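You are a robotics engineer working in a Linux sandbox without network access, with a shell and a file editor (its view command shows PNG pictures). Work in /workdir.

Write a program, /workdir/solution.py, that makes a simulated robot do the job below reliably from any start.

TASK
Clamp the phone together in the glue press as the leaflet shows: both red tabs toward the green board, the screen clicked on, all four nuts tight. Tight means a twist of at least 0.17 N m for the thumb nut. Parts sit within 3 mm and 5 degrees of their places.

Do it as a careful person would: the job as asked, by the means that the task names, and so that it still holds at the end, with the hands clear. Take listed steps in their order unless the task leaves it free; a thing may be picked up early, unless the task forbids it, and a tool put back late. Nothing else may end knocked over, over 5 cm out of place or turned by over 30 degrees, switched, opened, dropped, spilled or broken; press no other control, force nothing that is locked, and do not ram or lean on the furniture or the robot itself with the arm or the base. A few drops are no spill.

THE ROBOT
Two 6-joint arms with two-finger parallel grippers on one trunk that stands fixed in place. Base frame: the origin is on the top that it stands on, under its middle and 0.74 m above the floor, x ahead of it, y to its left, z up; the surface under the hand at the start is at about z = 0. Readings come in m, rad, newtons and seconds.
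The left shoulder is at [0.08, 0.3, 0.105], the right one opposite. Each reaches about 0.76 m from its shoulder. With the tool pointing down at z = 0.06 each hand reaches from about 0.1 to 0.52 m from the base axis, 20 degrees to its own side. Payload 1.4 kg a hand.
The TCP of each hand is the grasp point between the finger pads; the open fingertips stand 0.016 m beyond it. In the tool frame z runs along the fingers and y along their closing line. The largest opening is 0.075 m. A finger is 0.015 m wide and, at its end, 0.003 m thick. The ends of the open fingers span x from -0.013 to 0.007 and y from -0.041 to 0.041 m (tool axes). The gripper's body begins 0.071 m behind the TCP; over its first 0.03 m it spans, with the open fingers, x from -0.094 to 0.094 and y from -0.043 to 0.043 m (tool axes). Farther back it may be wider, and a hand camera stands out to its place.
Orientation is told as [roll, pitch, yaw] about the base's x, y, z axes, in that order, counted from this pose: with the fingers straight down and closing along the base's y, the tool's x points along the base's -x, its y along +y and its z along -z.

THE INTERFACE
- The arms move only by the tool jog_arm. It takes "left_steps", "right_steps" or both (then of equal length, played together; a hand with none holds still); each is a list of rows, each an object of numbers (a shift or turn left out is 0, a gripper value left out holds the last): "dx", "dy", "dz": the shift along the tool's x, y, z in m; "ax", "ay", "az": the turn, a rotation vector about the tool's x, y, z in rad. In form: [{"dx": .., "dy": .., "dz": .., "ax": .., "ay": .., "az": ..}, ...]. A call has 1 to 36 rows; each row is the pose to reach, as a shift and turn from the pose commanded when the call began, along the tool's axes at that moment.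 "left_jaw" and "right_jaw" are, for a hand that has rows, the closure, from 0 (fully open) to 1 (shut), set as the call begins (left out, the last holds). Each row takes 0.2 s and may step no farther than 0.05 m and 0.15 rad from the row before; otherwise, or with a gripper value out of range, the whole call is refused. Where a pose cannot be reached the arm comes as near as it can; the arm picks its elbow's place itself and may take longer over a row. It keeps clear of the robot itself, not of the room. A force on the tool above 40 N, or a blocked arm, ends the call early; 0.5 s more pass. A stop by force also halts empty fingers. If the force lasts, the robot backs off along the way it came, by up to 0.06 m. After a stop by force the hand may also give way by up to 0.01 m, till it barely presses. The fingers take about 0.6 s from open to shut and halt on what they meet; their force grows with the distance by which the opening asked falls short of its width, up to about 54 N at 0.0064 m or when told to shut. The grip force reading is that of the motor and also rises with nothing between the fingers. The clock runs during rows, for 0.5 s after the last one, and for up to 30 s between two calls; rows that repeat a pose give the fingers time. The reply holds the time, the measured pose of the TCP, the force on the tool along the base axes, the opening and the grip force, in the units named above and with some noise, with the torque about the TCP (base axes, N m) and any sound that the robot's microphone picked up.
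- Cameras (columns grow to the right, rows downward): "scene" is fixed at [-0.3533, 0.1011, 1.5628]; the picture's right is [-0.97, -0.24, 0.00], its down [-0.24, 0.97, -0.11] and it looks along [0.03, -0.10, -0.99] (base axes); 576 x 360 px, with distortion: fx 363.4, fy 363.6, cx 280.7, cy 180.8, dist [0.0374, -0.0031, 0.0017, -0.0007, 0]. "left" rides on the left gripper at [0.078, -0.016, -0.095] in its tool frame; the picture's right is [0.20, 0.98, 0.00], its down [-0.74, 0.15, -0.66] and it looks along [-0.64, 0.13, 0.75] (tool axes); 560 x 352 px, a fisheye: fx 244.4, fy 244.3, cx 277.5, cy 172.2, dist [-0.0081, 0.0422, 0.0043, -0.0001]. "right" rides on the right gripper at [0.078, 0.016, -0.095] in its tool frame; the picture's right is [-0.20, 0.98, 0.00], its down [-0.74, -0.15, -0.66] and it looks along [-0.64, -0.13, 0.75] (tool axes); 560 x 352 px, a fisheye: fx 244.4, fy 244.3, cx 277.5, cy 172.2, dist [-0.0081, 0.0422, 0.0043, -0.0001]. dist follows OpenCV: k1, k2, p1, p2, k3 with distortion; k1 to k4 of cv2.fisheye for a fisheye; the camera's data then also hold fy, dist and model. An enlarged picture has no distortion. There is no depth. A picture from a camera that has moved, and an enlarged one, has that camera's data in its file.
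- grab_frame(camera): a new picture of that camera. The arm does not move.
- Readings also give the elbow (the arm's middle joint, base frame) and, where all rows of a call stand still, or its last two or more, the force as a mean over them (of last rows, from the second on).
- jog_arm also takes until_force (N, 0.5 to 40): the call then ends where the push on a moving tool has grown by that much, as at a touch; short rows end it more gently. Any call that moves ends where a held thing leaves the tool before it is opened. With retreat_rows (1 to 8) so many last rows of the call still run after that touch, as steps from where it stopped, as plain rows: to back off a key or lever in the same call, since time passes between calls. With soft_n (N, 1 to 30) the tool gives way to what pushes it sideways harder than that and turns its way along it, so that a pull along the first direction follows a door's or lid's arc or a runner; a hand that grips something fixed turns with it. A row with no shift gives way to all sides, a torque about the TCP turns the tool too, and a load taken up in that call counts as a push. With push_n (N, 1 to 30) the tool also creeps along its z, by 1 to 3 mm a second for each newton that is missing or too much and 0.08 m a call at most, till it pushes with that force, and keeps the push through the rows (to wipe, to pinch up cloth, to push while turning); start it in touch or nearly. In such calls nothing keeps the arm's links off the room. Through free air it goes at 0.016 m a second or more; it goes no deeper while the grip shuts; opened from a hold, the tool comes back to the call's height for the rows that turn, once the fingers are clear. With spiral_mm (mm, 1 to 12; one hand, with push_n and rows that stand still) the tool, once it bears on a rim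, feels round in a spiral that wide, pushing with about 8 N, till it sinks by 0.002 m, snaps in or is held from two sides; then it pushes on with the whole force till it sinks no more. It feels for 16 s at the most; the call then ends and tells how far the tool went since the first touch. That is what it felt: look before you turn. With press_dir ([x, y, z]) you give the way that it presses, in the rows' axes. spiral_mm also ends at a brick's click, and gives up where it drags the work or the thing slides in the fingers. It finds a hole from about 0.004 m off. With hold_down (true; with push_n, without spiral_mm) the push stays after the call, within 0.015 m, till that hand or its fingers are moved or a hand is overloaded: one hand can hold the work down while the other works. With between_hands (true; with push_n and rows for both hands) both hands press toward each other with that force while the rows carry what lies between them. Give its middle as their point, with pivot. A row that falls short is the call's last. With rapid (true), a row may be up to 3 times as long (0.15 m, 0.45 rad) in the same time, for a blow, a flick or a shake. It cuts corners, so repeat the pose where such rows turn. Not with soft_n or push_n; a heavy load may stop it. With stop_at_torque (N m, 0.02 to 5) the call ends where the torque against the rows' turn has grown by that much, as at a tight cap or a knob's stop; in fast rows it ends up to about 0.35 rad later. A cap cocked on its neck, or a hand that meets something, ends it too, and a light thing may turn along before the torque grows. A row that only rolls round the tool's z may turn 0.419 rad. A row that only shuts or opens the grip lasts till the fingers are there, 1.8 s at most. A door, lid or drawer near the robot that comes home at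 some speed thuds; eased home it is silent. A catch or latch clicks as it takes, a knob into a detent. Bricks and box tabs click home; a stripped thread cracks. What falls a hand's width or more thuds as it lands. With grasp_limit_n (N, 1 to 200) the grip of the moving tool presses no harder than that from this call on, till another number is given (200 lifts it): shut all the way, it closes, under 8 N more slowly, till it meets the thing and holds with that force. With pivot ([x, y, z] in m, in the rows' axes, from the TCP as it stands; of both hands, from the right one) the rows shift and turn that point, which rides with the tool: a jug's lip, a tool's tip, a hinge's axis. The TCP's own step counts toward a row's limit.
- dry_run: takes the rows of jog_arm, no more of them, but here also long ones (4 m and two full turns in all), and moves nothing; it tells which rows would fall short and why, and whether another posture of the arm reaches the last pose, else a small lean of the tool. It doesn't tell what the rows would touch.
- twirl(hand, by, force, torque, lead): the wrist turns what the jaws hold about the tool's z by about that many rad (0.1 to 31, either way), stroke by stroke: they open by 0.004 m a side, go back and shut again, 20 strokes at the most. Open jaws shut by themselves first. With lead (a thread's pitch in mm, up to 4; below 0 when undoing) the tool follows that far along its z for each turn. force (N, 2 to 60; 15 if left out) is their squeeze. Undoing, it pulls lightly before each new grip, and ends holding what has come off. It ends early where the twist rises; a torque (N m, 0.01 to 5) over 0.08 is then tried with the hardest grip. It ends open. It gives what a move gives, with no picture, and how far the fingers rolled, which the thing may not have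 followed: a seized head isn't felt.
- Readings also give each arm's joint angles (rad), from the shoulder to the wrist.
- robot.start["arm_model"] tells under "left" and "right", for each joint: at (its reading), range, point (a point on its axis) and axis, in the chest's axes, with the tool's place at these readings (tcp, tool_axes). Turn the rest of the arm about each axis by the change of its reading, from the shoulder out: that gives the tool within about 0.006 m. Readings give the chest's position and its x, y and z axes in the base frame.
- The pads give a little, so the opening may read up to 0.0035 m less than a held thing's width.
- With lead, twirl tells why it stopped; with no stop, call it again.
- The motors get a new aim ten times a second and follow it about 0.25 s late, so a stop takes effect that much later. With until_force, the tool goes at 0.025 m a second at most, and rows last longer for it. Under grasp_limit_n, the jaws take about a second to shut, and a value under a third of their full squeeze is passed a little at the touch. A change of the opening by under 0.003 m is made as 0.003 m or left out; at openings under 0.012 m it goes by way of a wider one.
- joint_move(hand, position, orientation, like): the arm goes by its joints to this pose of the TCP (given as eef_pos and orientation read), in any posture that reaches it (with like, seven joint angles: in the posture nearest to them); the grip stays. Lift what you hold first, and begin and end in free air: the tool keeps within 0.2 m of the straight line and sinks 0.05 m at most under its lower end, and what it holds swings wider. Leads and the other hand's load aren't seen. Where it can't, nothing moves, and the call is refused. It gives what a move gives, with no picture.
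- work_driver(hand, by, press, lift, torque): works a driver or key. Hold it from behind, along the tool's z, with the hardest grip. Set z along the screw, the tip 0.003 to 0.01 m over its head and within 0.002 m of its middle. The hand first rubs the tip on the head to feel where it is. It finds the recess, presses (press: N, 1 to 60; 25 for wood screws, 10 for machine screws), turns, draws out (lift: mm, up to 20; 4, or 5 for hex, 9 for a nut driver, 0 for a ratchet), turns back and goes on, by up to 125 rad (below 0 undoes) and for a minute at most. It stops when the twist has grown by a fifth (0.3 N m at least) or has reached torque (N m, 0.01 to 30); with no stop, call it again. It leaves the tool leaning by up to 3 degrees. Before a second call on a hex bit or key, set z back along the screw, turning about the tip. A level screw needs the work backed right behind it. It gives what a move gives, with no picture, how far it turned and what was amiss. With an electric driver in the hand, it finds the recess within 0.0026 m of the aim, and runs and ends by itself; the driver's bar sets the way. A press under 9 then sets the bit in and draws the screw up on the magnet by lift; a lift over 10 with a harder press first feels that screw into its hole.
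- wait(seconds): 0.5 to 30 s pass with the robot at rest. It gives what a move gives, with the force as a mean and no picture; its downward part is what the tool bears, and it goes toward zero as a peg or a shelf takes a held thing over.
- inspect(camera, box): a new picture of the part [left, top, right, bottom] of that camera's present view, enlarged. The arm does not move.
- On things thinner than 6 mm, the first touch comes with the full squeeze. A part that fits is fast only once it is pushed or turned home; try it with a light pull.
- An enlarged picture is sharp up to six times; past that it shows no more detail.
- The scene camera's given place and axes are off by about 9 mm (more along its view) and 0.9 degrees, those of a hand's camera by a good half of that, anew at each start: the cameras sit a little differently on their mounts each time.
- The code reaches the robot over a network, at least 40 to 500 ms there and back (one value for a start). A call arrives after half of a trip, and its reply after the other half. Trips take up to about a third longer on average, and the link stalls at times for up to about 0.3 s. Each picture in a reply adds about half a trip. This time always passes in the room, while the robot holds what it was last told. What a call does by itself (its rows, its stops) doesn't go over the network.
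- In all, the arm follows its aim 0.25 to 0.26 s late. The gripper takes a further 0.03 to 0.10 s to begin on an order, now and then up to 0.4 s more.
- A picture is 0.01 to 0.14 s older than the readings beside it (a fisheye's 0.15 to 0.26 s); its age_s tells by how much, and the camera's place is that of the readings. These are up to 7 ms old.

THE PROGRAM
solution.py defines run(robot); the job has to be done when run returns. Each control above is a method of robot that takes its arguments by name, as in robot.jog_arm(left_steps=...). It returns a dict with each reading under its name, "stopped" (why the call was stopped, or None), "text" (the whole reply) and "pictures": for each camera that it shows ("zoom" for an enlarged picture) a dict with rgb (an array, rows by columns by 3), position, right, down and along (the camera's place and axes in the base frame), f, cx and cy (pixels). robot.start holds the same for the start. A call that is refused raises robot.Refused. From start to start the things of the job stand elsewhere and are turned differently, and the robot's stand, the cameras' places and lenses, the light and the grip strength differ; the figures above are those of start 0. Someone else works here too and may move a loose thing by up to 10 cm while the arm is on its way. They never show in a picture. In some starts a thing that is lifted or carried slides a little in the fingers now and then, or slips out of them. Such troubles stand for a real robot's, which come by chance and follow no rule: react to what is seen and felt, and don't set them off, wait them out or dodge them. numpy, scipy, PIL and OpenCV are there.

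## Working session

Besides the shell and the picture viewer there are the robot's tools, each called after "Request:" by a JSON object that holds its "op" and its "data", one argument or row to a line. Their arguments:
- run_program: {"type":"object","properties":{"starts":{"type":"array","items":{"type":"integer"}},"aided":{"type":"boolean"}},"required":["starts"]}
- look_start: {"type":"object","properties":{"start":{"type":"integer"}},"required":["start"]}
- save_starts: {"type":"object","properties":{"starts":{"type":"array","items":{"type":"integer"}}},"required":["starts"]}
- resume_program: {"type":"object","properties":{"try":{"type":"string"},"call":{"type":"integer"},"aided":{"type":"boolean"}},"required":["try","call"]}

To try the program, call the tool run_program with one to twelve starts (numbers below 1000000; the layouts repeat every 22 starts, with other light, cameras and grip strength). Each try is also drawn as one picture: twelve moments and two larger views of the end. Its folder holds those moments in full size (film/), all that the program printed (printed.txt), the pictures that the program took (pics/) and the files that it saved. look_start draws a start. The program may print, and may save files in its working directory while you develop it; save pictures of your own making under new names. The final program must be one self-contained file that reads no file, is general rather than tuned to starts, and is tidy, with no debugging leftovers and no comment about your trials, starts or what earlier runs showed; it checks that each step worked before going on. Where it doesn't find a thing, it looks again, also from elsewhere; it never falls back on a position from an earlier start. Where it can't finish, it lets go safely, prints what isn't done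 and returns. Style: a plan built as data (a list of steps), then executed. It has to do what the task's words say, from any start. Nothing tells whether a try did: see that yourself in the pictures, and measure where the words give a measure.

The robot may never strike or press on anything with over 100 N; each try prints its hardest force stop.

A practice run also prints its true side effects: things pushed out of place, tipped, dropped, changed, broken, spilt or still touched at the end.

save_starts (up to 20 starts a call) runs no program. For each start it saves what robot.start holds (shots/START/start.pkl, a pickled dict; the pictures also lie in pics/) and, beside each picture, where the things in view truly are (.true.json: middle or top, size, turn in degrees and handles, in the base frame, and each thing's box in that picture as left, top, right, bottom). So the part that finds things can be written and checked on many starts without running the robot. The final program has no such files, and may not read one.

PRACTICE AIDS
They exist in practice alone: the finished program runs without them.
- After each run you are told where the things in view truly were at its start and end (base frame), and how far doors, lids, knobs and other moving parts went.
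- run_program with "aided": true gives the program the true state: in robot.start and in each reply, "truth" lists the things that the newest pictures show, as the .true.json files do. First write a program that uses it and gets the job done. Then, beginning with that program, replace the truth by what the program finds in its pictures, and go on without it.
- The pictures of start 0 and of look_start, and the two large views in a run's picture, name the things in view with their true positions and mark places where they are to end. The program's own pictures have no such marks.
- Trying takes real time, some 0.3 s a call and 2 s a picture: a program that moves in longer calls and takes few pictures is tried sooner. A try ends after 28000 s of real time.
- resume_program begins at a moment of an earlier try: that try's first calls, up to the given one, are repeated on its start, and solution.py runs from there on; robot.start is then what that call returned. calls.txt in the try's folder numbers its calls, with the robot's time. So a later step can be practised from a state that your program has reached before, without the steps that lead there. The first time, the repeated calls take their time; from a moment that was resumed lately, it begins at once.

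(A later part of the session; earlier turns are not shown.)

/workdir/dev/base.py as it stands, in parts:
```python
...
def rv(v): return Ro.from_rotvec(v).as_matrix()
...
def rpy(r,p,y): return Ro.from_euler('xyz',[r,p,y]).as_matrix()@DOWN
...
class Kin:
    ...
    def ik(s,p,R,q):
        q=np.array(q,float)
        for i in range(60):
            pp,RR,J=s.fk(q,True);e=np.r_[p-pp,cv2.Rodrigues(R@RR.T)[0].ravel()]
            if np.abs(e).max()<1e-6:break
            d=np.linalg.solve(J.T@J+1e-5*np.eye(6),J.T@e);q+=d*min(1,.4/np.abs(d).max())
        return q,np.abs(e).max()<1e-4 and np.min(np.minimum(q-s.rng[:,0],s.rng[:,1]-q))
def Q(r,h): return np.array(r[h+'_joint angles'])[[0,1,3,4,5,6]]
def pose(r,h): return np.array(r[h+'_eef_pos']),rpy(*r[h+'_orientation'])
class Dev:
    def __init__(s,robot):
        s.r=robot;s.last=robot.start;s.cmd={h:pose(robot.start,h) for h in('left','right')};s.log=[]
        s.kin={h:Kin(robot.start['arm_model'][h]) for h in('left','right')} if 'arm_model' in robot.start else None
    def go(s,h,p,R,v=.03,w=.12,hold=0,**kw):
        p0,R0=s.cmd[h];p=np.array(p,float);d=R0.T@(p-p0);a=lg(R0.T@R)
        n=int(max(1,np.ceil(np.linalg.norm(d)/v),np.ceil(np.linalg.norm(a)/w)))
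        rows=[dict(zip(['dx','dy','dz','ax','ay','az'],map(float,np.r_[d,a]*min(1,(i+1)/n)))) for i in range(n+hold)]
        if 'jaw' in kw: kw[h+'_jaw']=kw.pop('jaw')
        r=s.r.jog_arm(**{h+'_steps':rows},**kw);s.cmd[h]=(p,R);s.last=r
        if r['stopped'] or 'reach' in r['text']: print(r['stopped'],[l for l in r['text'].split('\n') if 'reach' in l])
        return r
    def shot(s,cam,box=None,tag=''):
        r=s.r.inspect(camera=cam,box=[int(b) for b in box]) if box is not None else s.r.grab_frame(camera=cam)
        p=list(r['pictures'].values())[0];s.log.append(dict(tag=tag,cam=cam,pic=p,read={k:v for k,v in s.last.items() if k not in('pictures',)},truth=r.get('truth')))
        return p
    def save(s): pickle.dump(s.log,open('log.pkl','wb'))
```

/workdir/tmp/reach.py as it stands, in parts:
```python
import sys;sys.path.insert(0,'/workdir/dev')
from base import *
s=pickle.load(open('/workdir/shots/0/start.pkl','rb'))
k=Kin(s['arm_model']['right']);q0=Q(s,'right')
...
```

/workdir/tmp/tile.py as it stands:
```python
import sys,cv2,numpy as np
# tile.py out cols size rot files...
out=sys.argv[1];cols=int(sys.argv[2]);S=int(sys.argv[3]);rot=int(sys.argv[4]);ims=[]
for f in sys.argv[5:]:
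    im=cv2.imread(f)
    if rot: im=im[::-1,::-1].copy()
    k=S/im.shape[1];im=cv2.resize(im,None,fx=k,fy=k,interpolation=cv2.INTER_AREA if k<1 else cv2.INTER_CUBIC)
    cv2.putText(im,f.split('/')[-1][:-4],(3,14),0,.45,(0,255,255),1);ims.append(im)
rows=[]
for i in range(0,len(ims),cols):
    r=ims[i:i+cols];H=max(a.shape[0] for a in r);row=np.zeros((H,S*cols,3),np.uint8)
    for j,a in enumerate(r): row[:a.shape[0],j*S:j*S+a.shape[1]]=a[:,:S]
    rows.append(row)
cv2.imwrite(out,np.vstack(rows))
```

View /workdir/tmp/a.png

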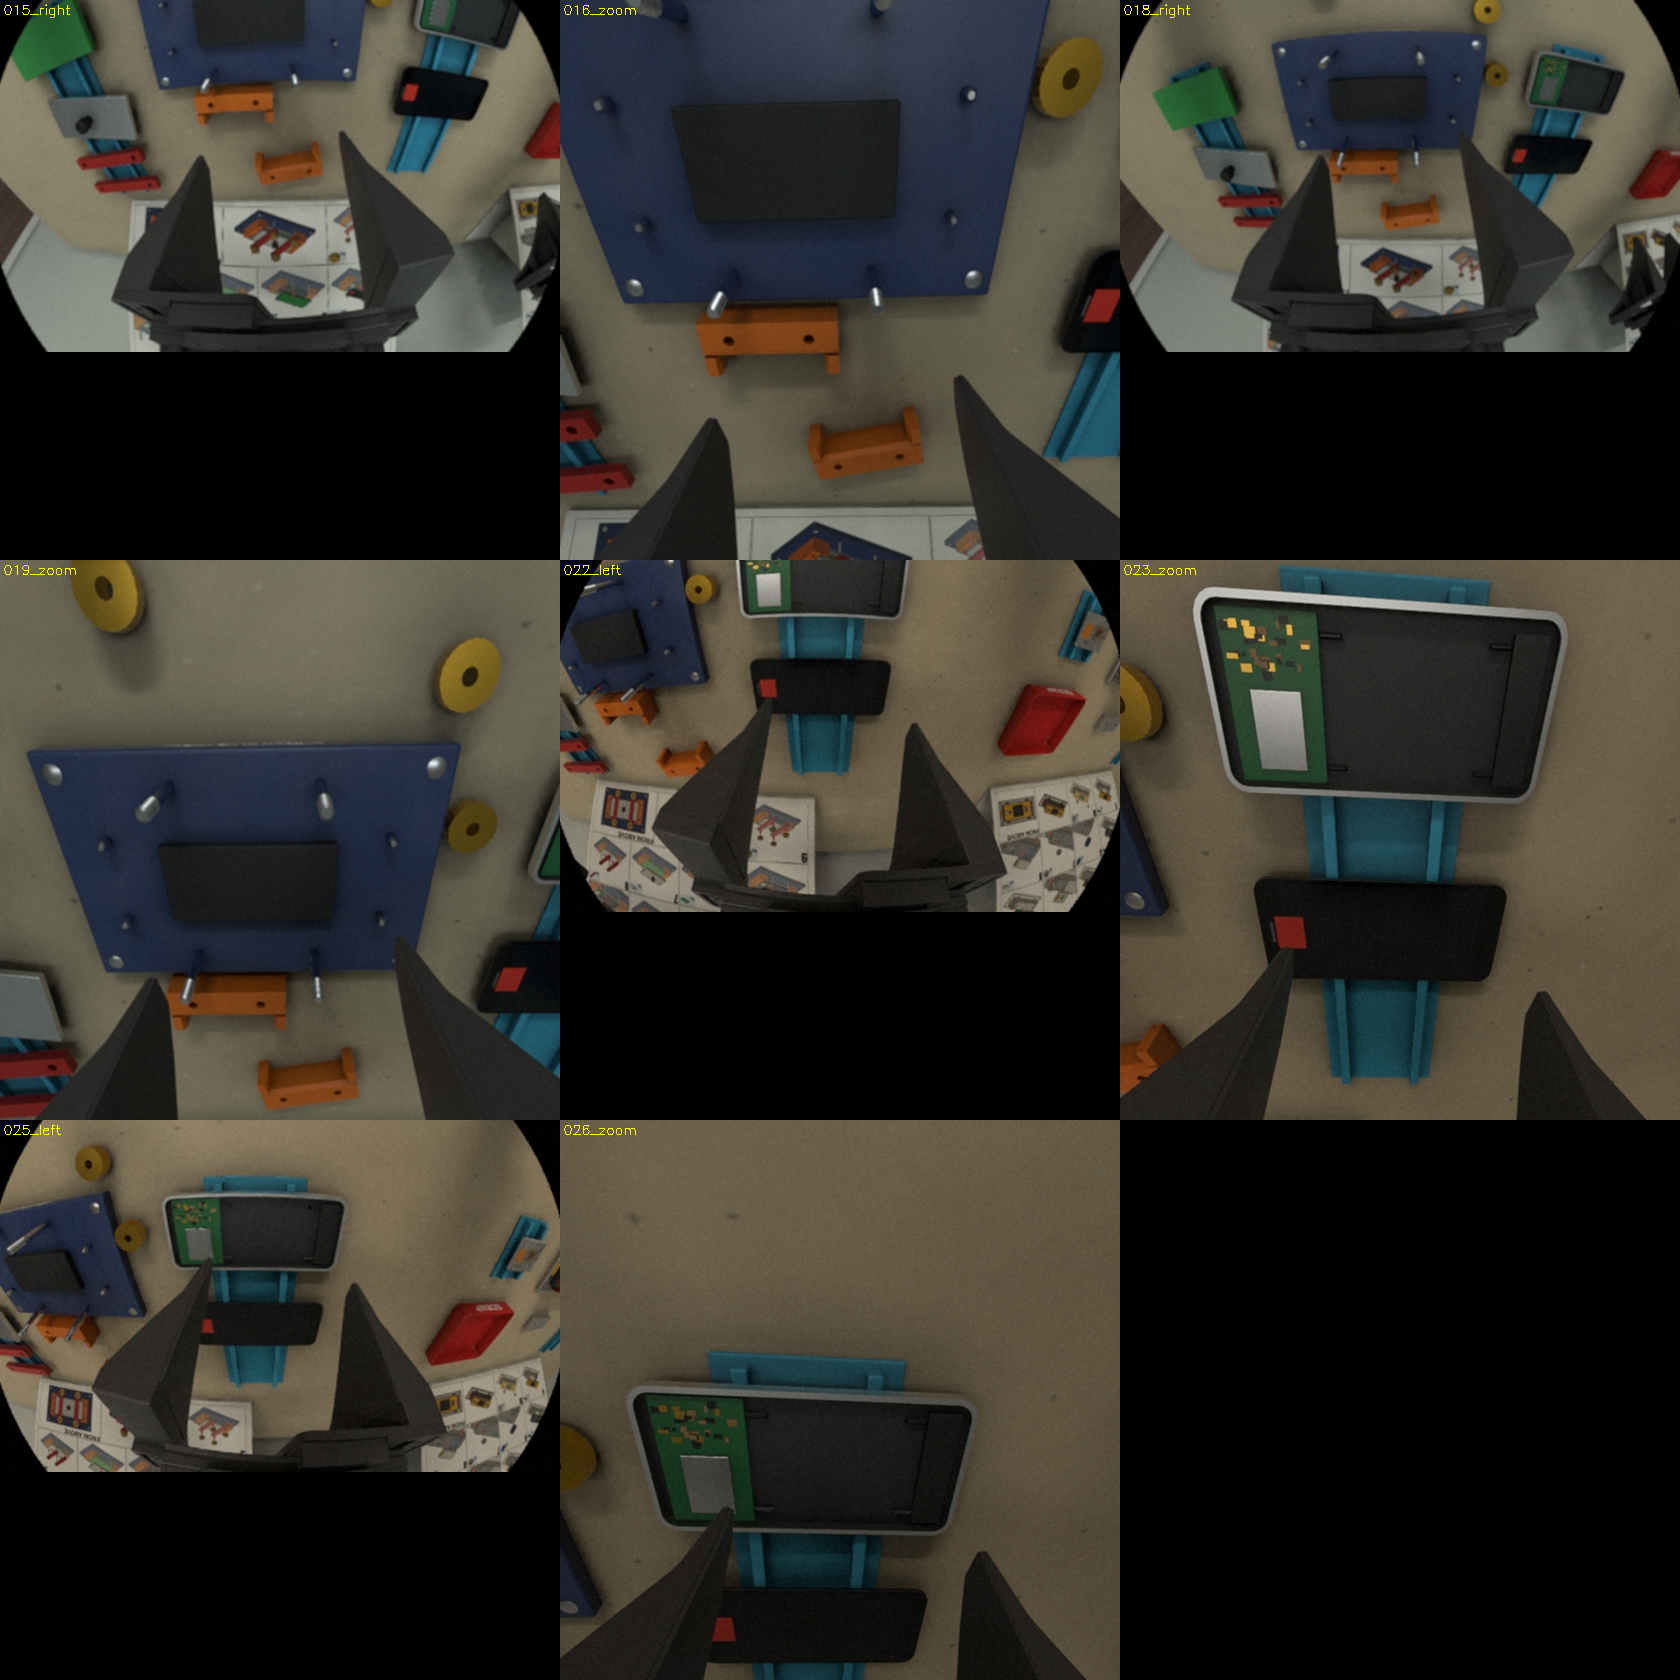

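```bash
cd /workdir; cat >> dev/base.py <<'E'
FD=np.array([-0.0081,0.0422,0.0043,-0.0001])
def fish(xy):
    xy=np.atleast_2d(xy);r=np.maximum(np.linalg.norm(xy,axis=1),1e-9);t=np.arctan(r);td=t*(1+FD[0]*t**2+FD[1]*t**4+FD[2]*t**6+FD[3]*t**8)
    return xy*(td/r)[:,None]*244.4+[277.5,172.2]
def camnom(h):
    s=1 if h=='right' else -1
    C=np.array([[-.2035*s,.9791,0],[-.7385,-.1535*s,-.6567],[-.643,-.1336*s,.7541]]).T;u,_,vt=np.linalg.svd(C)
    return np.array([.078,.016*s,-.095]),u@vt
def boxfor(d,h,c,rad):
    p,R=pose(d.last,h);t,C=camnom(h);X=(R@C).T@(np.array(c)-p-R@t);xy=X[:2]/X[2];w=rad/X[2]*.9
    u=fish(np.array([xy+[-w,0],xy+[w,0],xy+[0,-w],xy+[0,w]]))
    b=[u[0,0],u[2,1],u[1,0],u[3,1]];b=np.clip(b,0,[560,352,560,352]);b[3]=max(b[3],b[1]+12)
    return b
def viewpose(h,c,dist,yaw,pitch,roll=0,ang=.3):
    R=rv([0,0,yaw])@rpy(roll,pitch,0);t,C=camnom(h);ray=R@C@np.array([0,-np.sin(ang),np.cos(ang)])
    return np.array(c)-dist*ray-R@t,R
E
cat > dev/e2.py <<'E'
def run(robot):
    d=Dev(robot);rng=np.random.default_rng(1);B=np.array([.262,-.075,.02])
    for h,sg in(('right',1),('left',-1)):
        home=d.cmd[h];q0=Q(robot.start,h);poses=[]
        while len(poses)<26:
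            yaw=sg*rng.uniform(-.7,2.2);p,R=viewpose(h,B,rng.uniform(.19,.27),yaw,rng.uniform(-.45,.3),rng.uniform(-.3,.3),rng.uniform(.25,.6))
            q,ok=d.kin[h].ik(p,R,q0)
            if ok and ok>.05 and p[2]>.105 and p[0]>.17 and p[0]<.4: poses.append((yaw,p,R))
        poses.sort(key=lambda a:a[0]*sg)
        for _,p,R in poses:
            d.go(h,p,R,hold=1);d.shot(h,boxfor(d,h,B,.115),tag='base');d.log[-1]['cmd']=d.cmd[h]
        if h=='right':
            p0=np.array([.26,-.08,.11]);R0=rpy(0,0,.8);d.go(h,p0,R0);rec=[]
            for ax in range(3):
                for v in list(np.arange(1,7)*.002)+list(.012-np.arange(1,13)*.002)+list(-.012+np.arange(1,7)*.002):
                    p=p0.copy();p[ax]+=v;r=d.go(h,p,R0);rec.append((p,R0,{k:v for k,v in r.items() if k!='pictures'}))
            for ax in range(3):
                for v in list(np.arange(1,5)*.02)+list(.08-np.arange(1,9)*.02)+list(-.08+np.arange(1,5)*.02):
                    R=rv(np.eye(3)[ax]*v)@R0;r=d.go(h,p0,R);rec.append((p0,R,{k:v for k,v in r.items() if k!='pictures'}))
            pickle.dump(rec,open('steps.pkl','wb'))
        d.go(h,[.3,-.2*sg,.14],rpy(0,0,.5*sg));d.go(h,*home)
    d.save()
E
cat dev/base.py dev/e2.py > solution.py
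```

```text
(no output)
```

Request:
{"op": "run_program", "data": {
  "starts": [0]
}}

```text
start 0: the program ran to its end; ended at 186 s after 229 calls; force stops 0; side effects: none; picture: runs/005_start0/film.png
truly, at the start (base frame, m): end stop middle [0.433, -0.056, 0.013], turned 12.0 degrees; end stop middle [0.349, -0.11, 0.013], turned 180.0 degrees; open phone body middle [0.238, 0.121, 0.015], turned -91.0 degrees; slim battery middle [0.11, -0.015, 0.002], turned 87.0 degrees; press pad middle [0.247, -0.312, 0.016], turned -85.0 degrees; pressure plate middle [0.347, -0.294, 0.025], turned 83.0 degrees; clamp bar middle [0.411, -0.298, 0.017], turned 5.0 degrees; clamp bar middle [0.461, -0.293, 0.017], turned 5.0 degrees; replacement screen middle [0.334, 0.12, 0.013], turned -91.0 degrees; thumb nut middle [0.179, 0.006, 0.007], turned -65.0 degrees; thumb nut middle [0.089, 0.181, 0.007], turned 2.0 degrees; thumb nut middle [0.239, 0.024, 0.007], turned 79.0 degrees; thumb nut middle [0.151, -0.137, 0.007], turned 92.0 degrees; parts rest middle [0.349, -0.303, 0.006], turned -85.0 degrees; scrap tray middle [0.37, 0.41, 0.012], turned -90.0 degrees; parts rest middle [0.331, 0.12, 0.006], turned -91.0 degrees
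truly, at the end (base frame, m): end stop middle [0.433, -0.056, 0.013], turned 12.0 degrees; end stop middle [0.349, -0.11, 0.013], turned 180.0 degrees; open phone body middle [0.238, 0.121, 0.015], turned -91.0 degrees; slim battery middle [0.11, -0.015, 0.002], turned 87.0 degrees; press pad middle [0.247, -0.312, 0.016], turned -85.0 degrees; pressure plate middle [0.347, -0.294, 0.025], turned 83.0 degrees; clamp bar middle [0.411, -0.298, 0.017], turned 5.0 degrees; clamp bar middle [0.461, -0.293, 0.017], turned 5.0 degrees; replacement screen middle [0.334, 0.12, 0.013], turned -91.0 degrees; thumb nut middle [0.179, 0.006, 0.007], turned -65.0 degrees; thumb nut middle [0.089, 0.181, 0.007], turned 2.0 degrees; thumb nut middle [0.239, 0.024, 0.007], turned 79.0 degrees; thumb nut middle [0.151, -0.137, 0.007], turned 92.0 degrees; parts rest middle [0.349, -0.303, 0.006], turned -85.0 degrees; scrap tray middle [0.37, 0.41, 0.012], turned -90.0 degrees; parts rest middle [0.331, 0.12, 0.006], turned -91.0 degrees
```

```bash
cd /workdir; ls runs; R=$(ls -d runs/* | tail -1); cat $R/printed.txt; python3 tmp/tile.py tmp/a.png 8 220 0 $R/pics/*zoom.png
```

```text
002_start1
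003_start0
004_start0
005_start0
```

View /workdir/tmp/a.png

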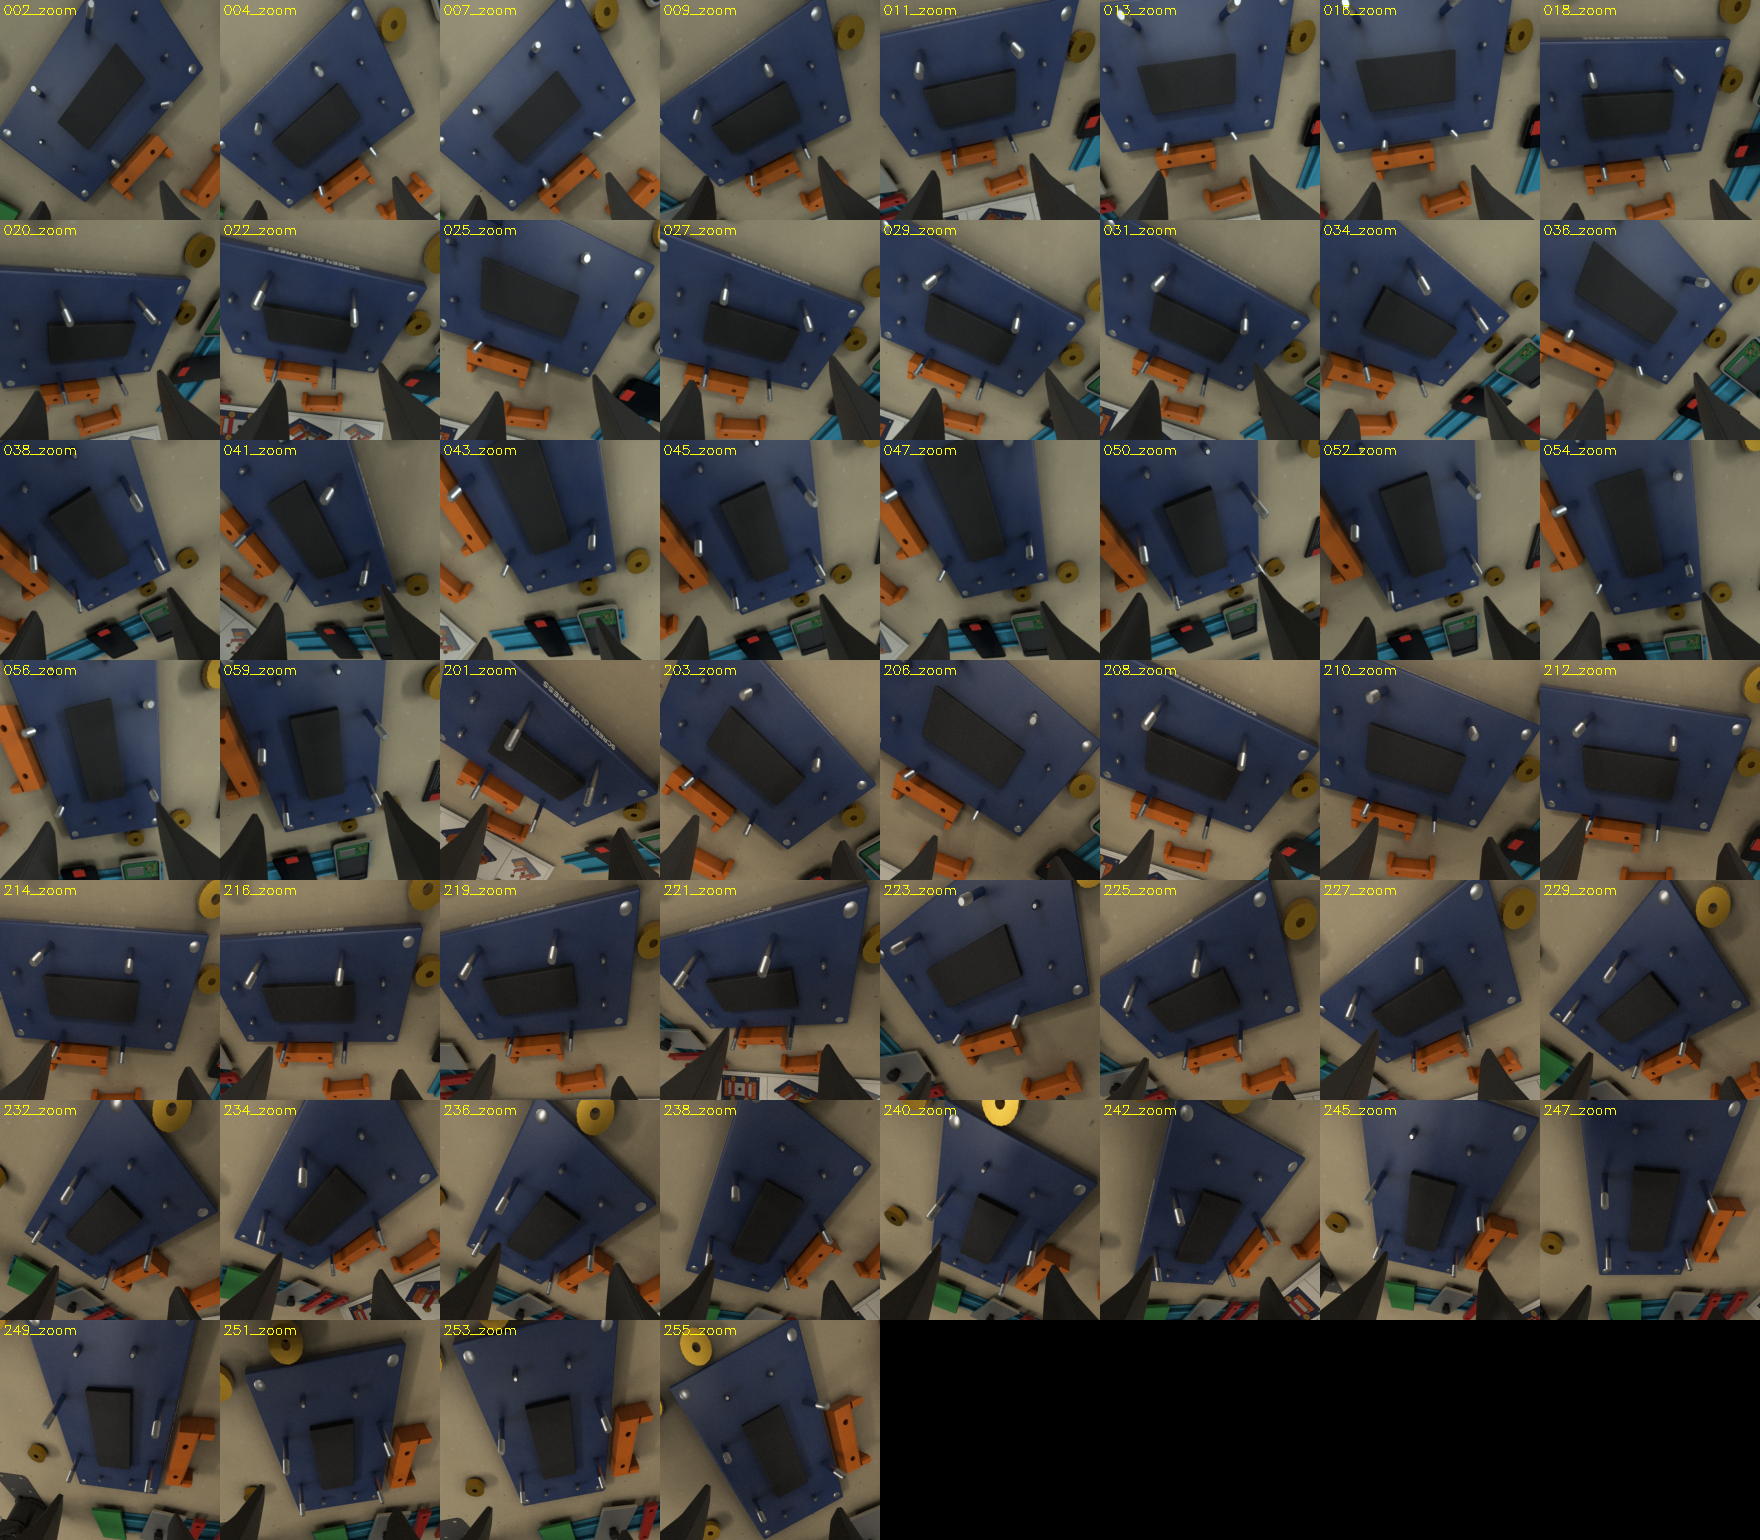

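```bash
cd /workdir; cat > tmp/steps.py <<'E'
import sys;sys.path.insert(0,'/workdir/dev')
from base import *
import matplotlib;matplotlib.use('Agg');import matplotlib.pyplot as plt
s=pickle.load(open('/workdir/shots/0/start.pkl','rb'))
k=Kin(s['arm_model']['right']);q0=Q(s,'right')
rec=pickle.load(open('runs/005_start0/steps.pkl','rb'))
QC=[];QM=[];P=[];F=[]
for p,R,r in rec:
    qc,_=k.ik(p,R,Q(r,'right'));pm,Rm=pose(r,'right');QC.append(qc);QM.append(Q(r,'right'));P.append(np.r_[p,pm]);F.append(r['right_contact_force'])
QC=np.array(QC);QM=np.array(QM);P=np.array(P);F=np.array(F)
fig,ax=plt.subplots(5,2,figsize=(16,13));ax=ax.ravel()
for j in range(6): ax[j].plot(QC[:,j],'.-');ax[j].plot(QM[:,j],'.-');ax[j].set_title('q%d'%j);ax[j].grid()
for j in range(3): ax[6+j].plot(P[:,j],'.-');ax[6+j].plot(P[:,3+j],'.-');ax[6+j].grid()
ax[9].plot(F);plt.tight_layout();plt.savefig('tmp/a.png',dpi=90)
print(rec[3][2]['text'])
E
python3 tmp/steps.py
```

```text
Traceback (most recent call last):
  File "/workdir/tmp/steps.py", line 3, in <module>
    import matplotlib;matplotlib.use('Agg');import matplotlib.pyplot as plt
    ^^^^^^^^^^^^^^^^^
ModuleNotFoundError: No module named 'matplotlib'
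```

View /workdir/tmp/a.png

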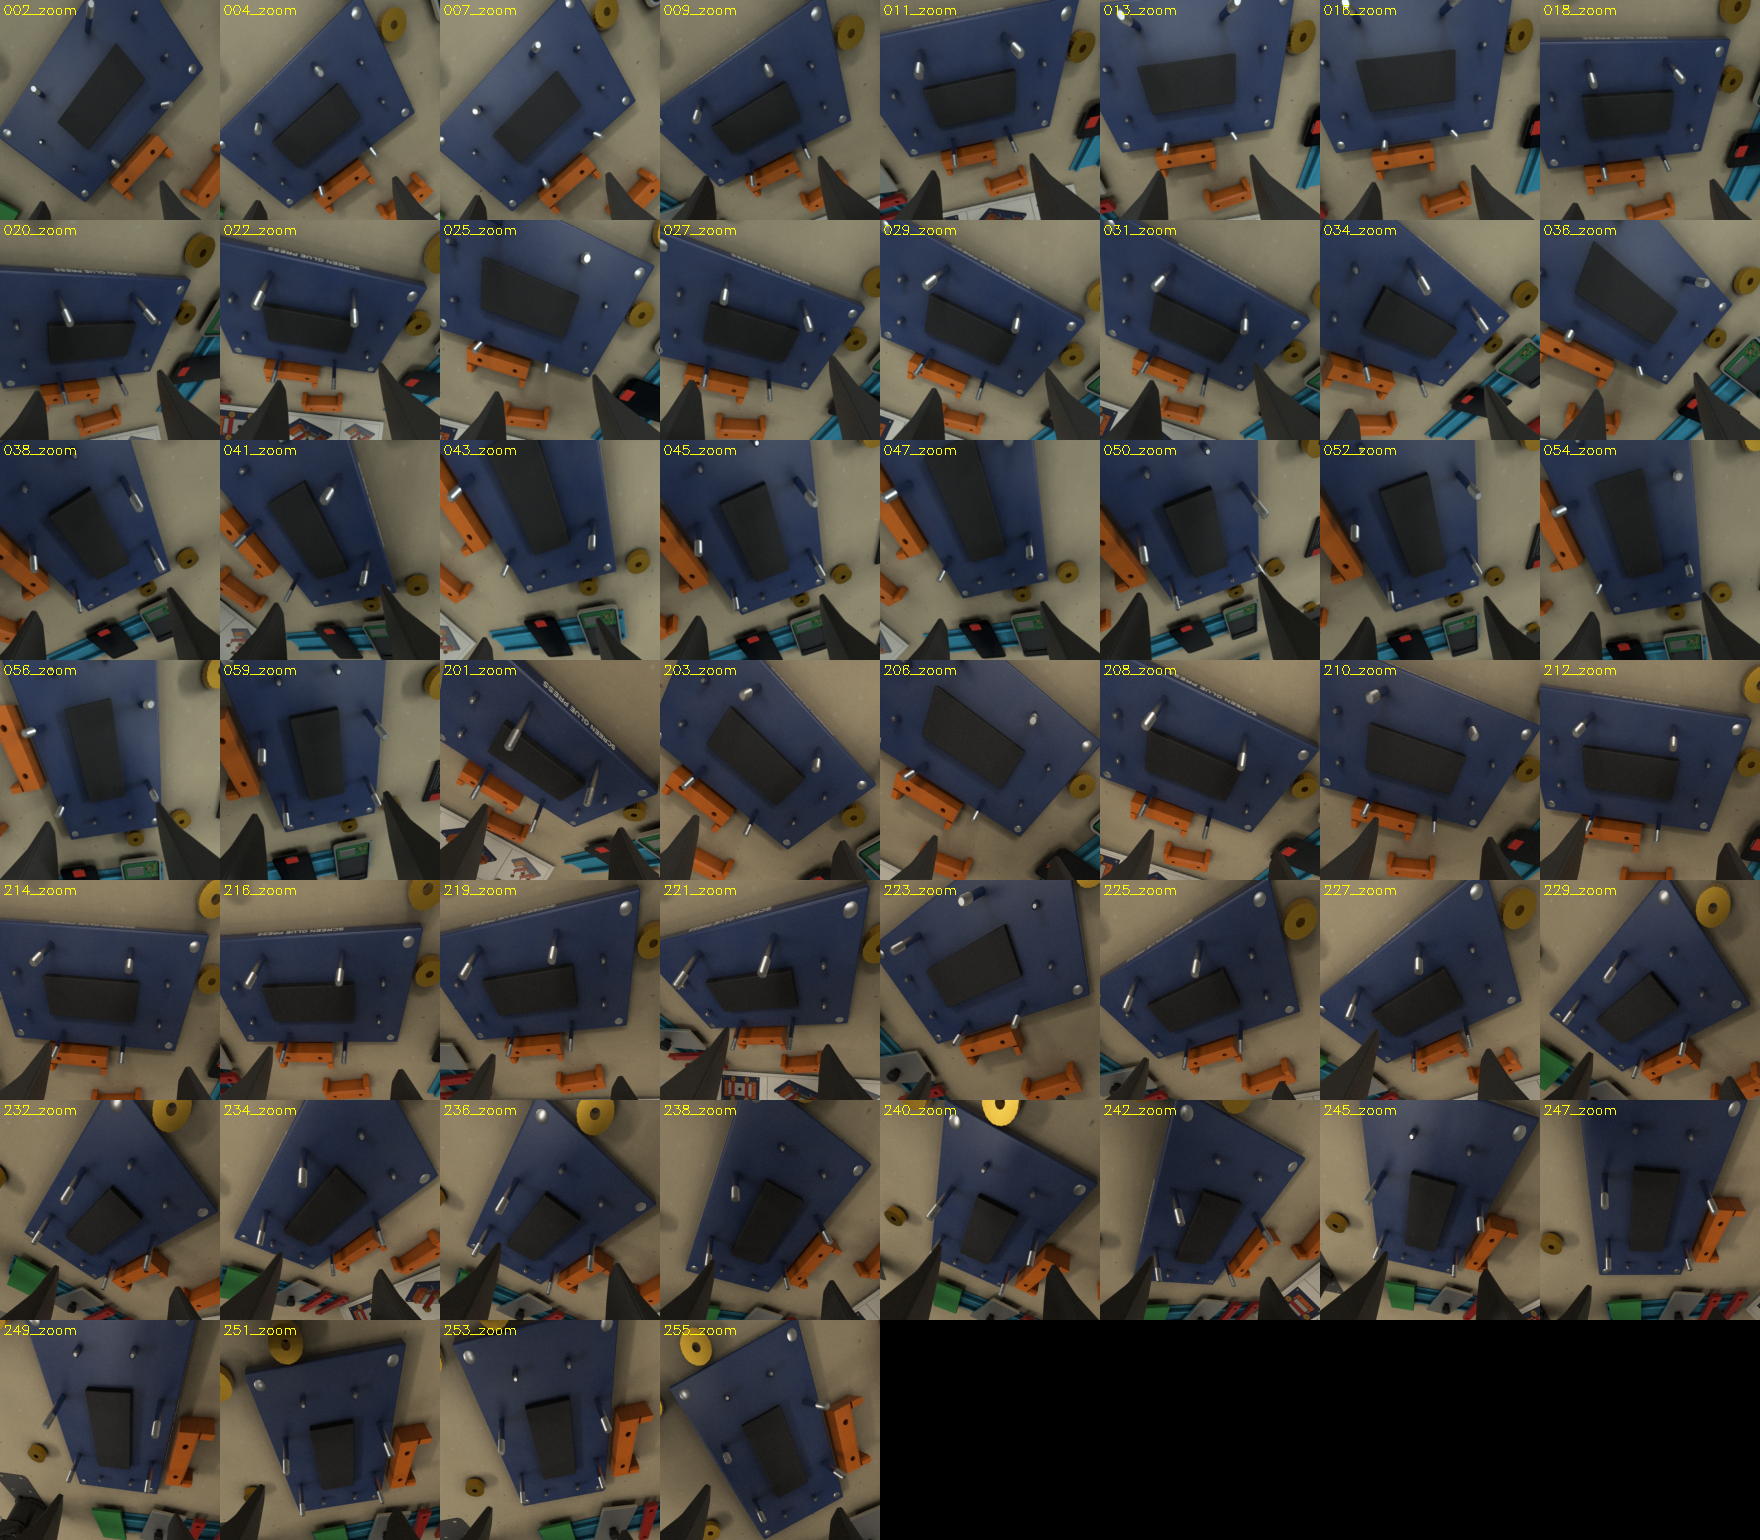

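```bash
cd /workdir; cat > tmp/plot.py <<'E'
import numpy as np,cv2
def plots(items,out='/workdir/tmp/a.png',cols=2,W=640,H=200):
    tiles=[];C=[(200,60,0),(0,120,255),(0,160,0),(0,0,200),(160,0,160),(90,90,90)]
    for title,ser in items:
        im=np.full((H,W,3),255,np.uint8);ser=[(np.arange(len(s)),np.array(s)) if not isinstance(s,tuple) else s for s in ser]
        x0=min(s[0].min() for s in ser);x1=max(s[0].max() for s in ser);y0=min(s[1].min() for s in ser);y1=max(s[1].max() for s in ser)+1e-9
        for (x,y),c in zip(ser,C):
            p=np.c_[(x-x0)/(x1-x0+1e-9)*(W-20)+10,H-8-(y-y0)/(y1-y0)*(H-28)].astype(np.int32)
            if np.all(np.diff(x)>=0): cv2.polylines(im,[p],False,c,1,cv2.LINE_AA)
            for a in p: cv2.circle(im,tuple(map(int,a)),2,c,-1)
        cv2.putText(im,'%s  y[%.4g,%.4g] x[%.3g,%.3g]'%(title,y0,y1,x0,x1),(5,13),0,.42,(0,0,0),1);cv2.rectangle(im,(0,0),(W-1,H-1),(150,150,150));tiles.append(im)
    while len(tiles)%cols: tiles.append(tiles[0]*0)
    cv2.imwrite(out,np.vstack([np.hstack(tiles[i:i+cols]) for i in range(0,len(tiles),cols)]))
E
sed -i '/matplotlib/d;/^fig,/d;/^for j in/d;/^ax\[9/d' tmp/steps.py; cat >> tmp/steps.py <<'E'
from plot import plots
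plots([('q%d'%j,[QC[:,j],QM[:,j]]) for j in range(6)]+[('p%d'%j,[P[:,j],P[:,3+j]]) for j in range(3)]+[('F',list(F.T))])
E
python3 tmp/steps.py
```

```text
t: 46.1
left_eef_pos: [0.3995, 0.2967, 0.1304]
left_orientation: [-0.005, -0.009, 0.007]
left_contact_force: [-0.2, 0.1, -0.5]
left_ft_torque: [0.0, 0.01, -0.02]
left_gripper_width: 0.0749
left_finger_force: 0.0
left_joint angles: [0.005, 0.433, 0.0, 1.274, 1.428, 1.566, 0.012]
left_elbow: [0.1909, 0.2992, 0.3451]
right_eef_pos: [0.267, -0.079, 0.1113]
right_orientation: [0.01, -0.005, 0.794]
right_contact_force: [-1.8, -0.6, -1.4]
right_ft_torque: [0.05, 0.03, 0.0]
right_gripper_width: 0.0749
right_finger_force: 0.0
right_joint angles: [0.81, 0.283, 0.0, 1.557, 1.299, 1.56, 0.017]
right_elbow: [0.1249, -0.2321, 0.3591]
right joints allow a turn about the tool's z of: [2.094, -2.094]
chest position: [0.0, 0.0, 0.1052]
chest axes: [[1.0, 0.0, 0.0], [0.0, 1.0, 0.0], [0.0, 0.0, 1.0]]
```

View /workdir/tmp/a.png

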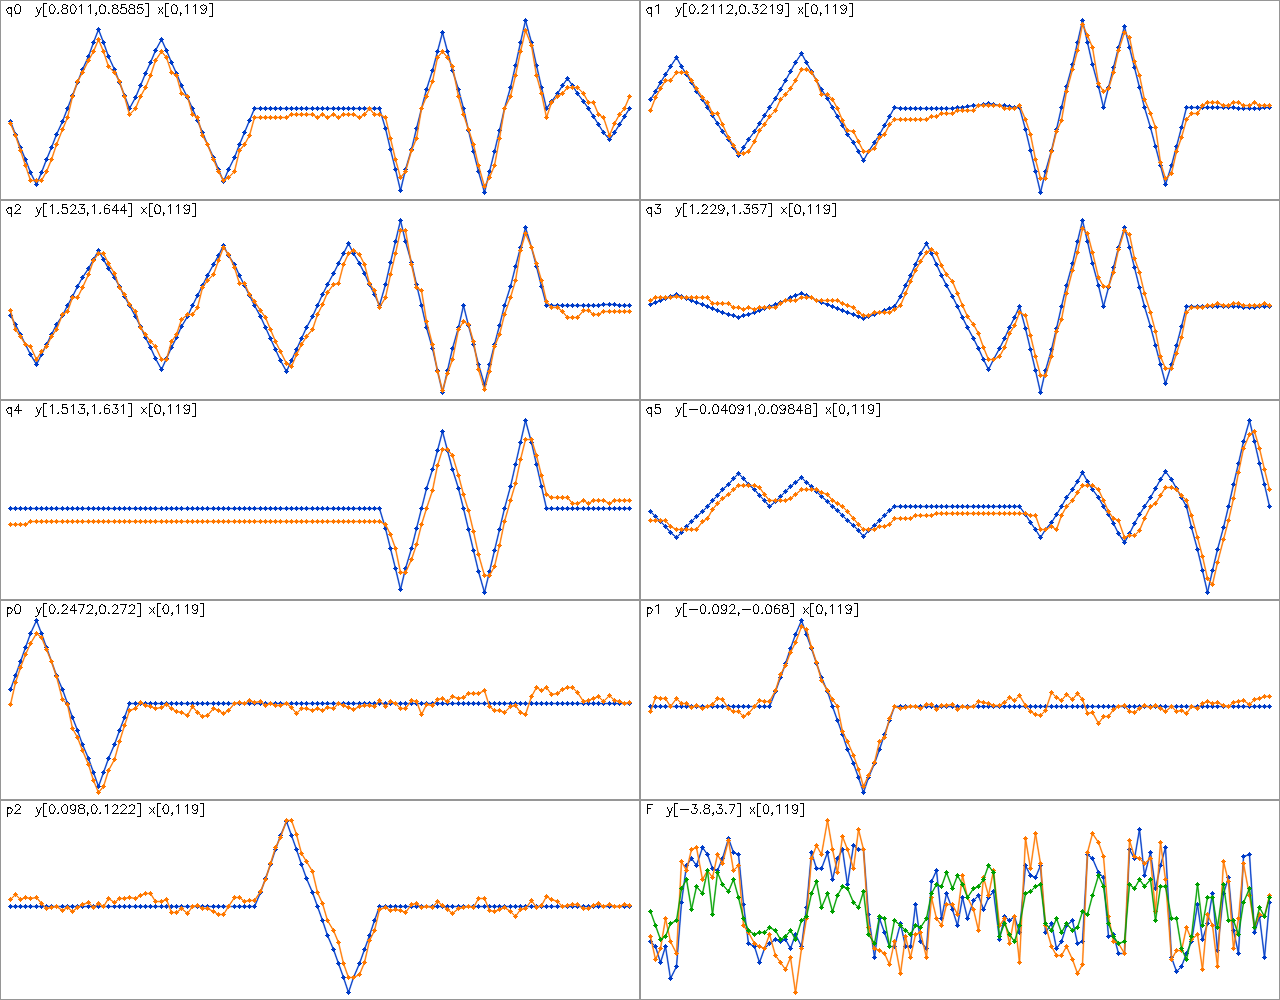

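```bash
cd /workdir; cat > dev/e3.py <<'E'
def run(robot):
    d=Dev(robot);rng=np.random.default_rng(2)
    def views(h,name,c,rad,specs,extra=()):
        for dist,yaw,pitch,ang in specs:
            p,R=viewpose(h,np.array(c),dist,yaw,pitch,0,ang);q,ok=d.kin[h].ik(p,R,Q(robot.start,h))
            if not ok or ok<.02 or p[2]<.075: print('skip',name,p,ok);continue
            p0,R0=d.cmd[h]
            d.go(h,p,R,hold=1);d.shot(h,boxfor(d,h,c,rad),tag=name)
            for n2,c2,r2 in extra: d.shot(h,boxfor(d,h,c2,r2),tag=n2)
    views('right','bar',[.411,-.298,.02],.075,[(.18,0,0,.4),(.18,1.3,0,.4),(.2,-.6,-.3,.35)])
    views('right','plate',[.347,-.294,.02],.075,[(.18,0,0,.4),(.18,1.3,0,.4),(.22,-.3,-.5,.3)])
    views('right','pad',[.247,-.312,.02],.075,[(.18,0,0,.4),(.18,1.3,0,.4),(.22,.6,-.4,.3)])
    d.go('right',[.33,-.15,.13],rpy(0,0,.5))
    views('right','stop',[.433,-.056,.02],.05,[(.17,0,0,.5),(.17,1.3,0,.5),(.22,.2,-.5,.3),(.2,1.8,-.3,.4)])
    d.go('right',[.28,-.12,.13],rpy(0,0,.5))
    views('right','base',[.262,-.075,.02],.14,[(.25,.7,-.7,.3),(.22,1.5,-.5,.3)],extra=[('stud',[.214,-.04,.04],.03),('pin',[.24,-.003,.018],.02)])
    views('right','nut',[.151,-.137,.007],.025,[(.17,1.3,0,.5),(.21,1.5,-.5,.3)])
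    d.go('right',[.28,-.2,.13],rpy(0,0,.5))
    d.go('left',[.3,.2,.12],rpy(0,0,-.5))
    views('left','screen',[.334,.12,.014],.075,[(.18,0,0,.4),(.18,-1.5,0,.4),(.22,-.6,-.5,.3)])
    views('left','body',[.238,.121,.016],.075,[(.18,0,0,.4),(.18,-1.5,0,.4),(.22,-.6,-.5,.3),(.17,-1.5,.1,.6)],extra=[('bodyz',[.238,.09,.016],.035)])
    views('left','battery',[.125,-.01,.004],.06,[(.2,-1.3,0,.4),(.22,-1.0,-.3,.3)])
    # the gripper, from the other hand
    d.go('left',[.25,.16,.14],rpy(0,0,-1.2))
    d.go('left',[.28,.12,.17],rpy(0,-1.0,-1.57))
    for yaw in(0,.8,1.57,2.5):
        d.go('right',[.28,-.12,.12],rpy(0,0,yaw),hold=1)
        d.shot('left',boxfor(d,'left',[.28,-.12,.18],.13),tag='gripper')
    for jaw in(0,.25,.5,.75,1):
        d.go('right',*d.cmd['right'],jaw=jaw,hold=4);d.shot('right',[170,110,385,240],tag='fingers')
        d.go('left',*d.cmd['left'],jaw=jaw,hold=4);d.shot('left',[170,110,385,240],tag='fingers')
    d.save()
E
cat dev/base.py dev/e3.py > solution.py
```

```text
(no output)
```

Request:
{"op": "run_program", "data": {
  "starts": [0]
}}

```text
start 0: the program ran to its end; ended at 103 s after 90 calls; force stops 0; side effects: none; picture: runs/006_start0/film.png
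truly, at the start (base frame, m): end stop middle [0.433, -0.056, 0.013], turned 12.0 degrees; end stop middle [0.349, -0.11, 0.013], turned 180.0 degrees; open phone body middle [0.238, 0.121, 0.015], turned -91.0 degrees; slim battery middle [0.11, -0.015, 0.002], turned 87.0 degrees; press pad middle [0.247, -0.312, 0.016], turned -85.0 degrees; pressure plate middle [0.347, -0.294, 0.025], turned 83.0 degrees; clamp bar middle [0.411, -0.298, 0.017], turned 5.0 degrees; clamp bar middle [0.461, -0.293, 0.017], turned 5.0 degrees; replacement screen middle [0.334, 0.12, 0.013], turned -91.0 degrees; thumb nut middle [0.179, 0.006, 0.007], turned -65.0 degrees; thumb nut middle [0.089, 0.181, 0.007], turned 2.0 degrees; thumb nut middle [0.239, 0.024, 0.007], turned 79.0 degrees; thumb nut middle [0.151, -0.137, 0.007], turned 92.0 degrees; parts rest middle [0.349, -0.303, 0.006], turned -85.0 degrees; scrap tray middle [0.37, 0.41, 0.012], turned -90.0 degrees; parts rest middle [0.331, 0.12, 0.006], turned -91.0 degrees
truly, at the end (base frame, m): end stop middle [0.433, -0.056, 0.013], turned 12.0 degrees; end stop middle [0.349, -0.11, 0.013], turned 180.0 degrees; open phone body middle [0.238, 0.121, 0.015], turned -91.0 degrees; slim battery middle [0.11, -0.015, 0.002], turned 87.0 degrees; press pad middle [0.247, -0.312, 0.016], turned -85.0 degrees; pressure plate middle [0.347, -0.294, 0.025], turned 83.0 degrees; clamp bar middle [0.411, -0.298, 0.017], turned 5.0 degrees; clamp bar middle [0.461, -0.293, 0.017], turned 5.0 degrees; replacement screen middle [0.334, 0.12, 0.013], turned -91.0 degrees; thumb nut middle [0.179, 0.006, 0.007], turned -65.0 degrees; thumb nut middle [0.089, 0.181, 0.007], turned 2.0 degrees; thumb nut middle [0.239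, 0.024, 0.007], turned 79.0 degrees; thumb nut middle [0.151, -0.137, 0.007], turned 92.0 degrees; parts rest middle [0.331, 0.12, 0.006], turned -91.0 degrees; parts rest middle [0.349, -0.303, 0.006], turned -85.0 degrees; leaflet middle [0.609, -0.103, 0.133], turned -91.0 degrees
skip stop [ 0.4753 -0.0646  0.091 ] False
skip stop [ 0.4526 -0.0176  0.091 ] False
None ["right hand out of reach, approached as far as the arm can: row 5 (row 5: the arm would meet the robot's body; short by 0.008 m and 0.052 rad)"]
```

```bash
cd /workdir; R=$(ls -d runs/* | tail -1); cat $R/printed.txt; cat > tmp/dump.py <<'E'
import pickle,cv2,sys,os
R=sys.argv[1];L=pickle.load(open(R+'/log.pkl','rb'));os.makedirs(R+'/t',exist_ok=True)
for i,e in enumerate(L): cv2.imwrite(f"{R}/t/{i:02d}_{e['tag']}.png",e['pic']['rgb'][:,:,::-1])
E
python3 tmp/dump.py $R; ls $R/t | tr '\n' ' '; python3 tmp/tile.py tmp/a.png 4 420 0 $R/t/0*.png $R/t/1[0-5]*.png
```

```text
skip stop [ 0.4753 -0.0646  0.091 ] False
skip stop [ 0.4526 -0.0176  0.091 ] False
None ["right hand out of reach, approached as far as the arm can: row 5 (row 5: the arm would meet the robot's body; short by 0.008 m and 0.052 rad)"]
00_bar.png 01_bar.png 02_bar.png 03_plate.png 04_plate.png 05_plate.png 06_pad.png 07_pad.png 08_pad.png 09_stop.png 10_stop.png 11_base.png 12_stud.png 13_pin.png 14_base.png 15_stud.png 16_pin.png 17_nut.png 18_nut.png 19_screen.png 20_screen.png 21_screen.png 22_body.png 23_bodyz.png 24_body.png 25_bodyz.png 26_body.png 27_bodyz.png 28_body.png 29_bodyz.png 30_battery.png 31_battery.png 32_gripper.png 33_gripper.png 34_gripper.png 35_gripper.png 36_fingers.png 37_fingers.png 38_fingers.png 39_fingers.png 40_fingers.png 41_fingers.png 42_fingers.png 43_fingers.png 44_fingers.png 45_fingers.png 
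```

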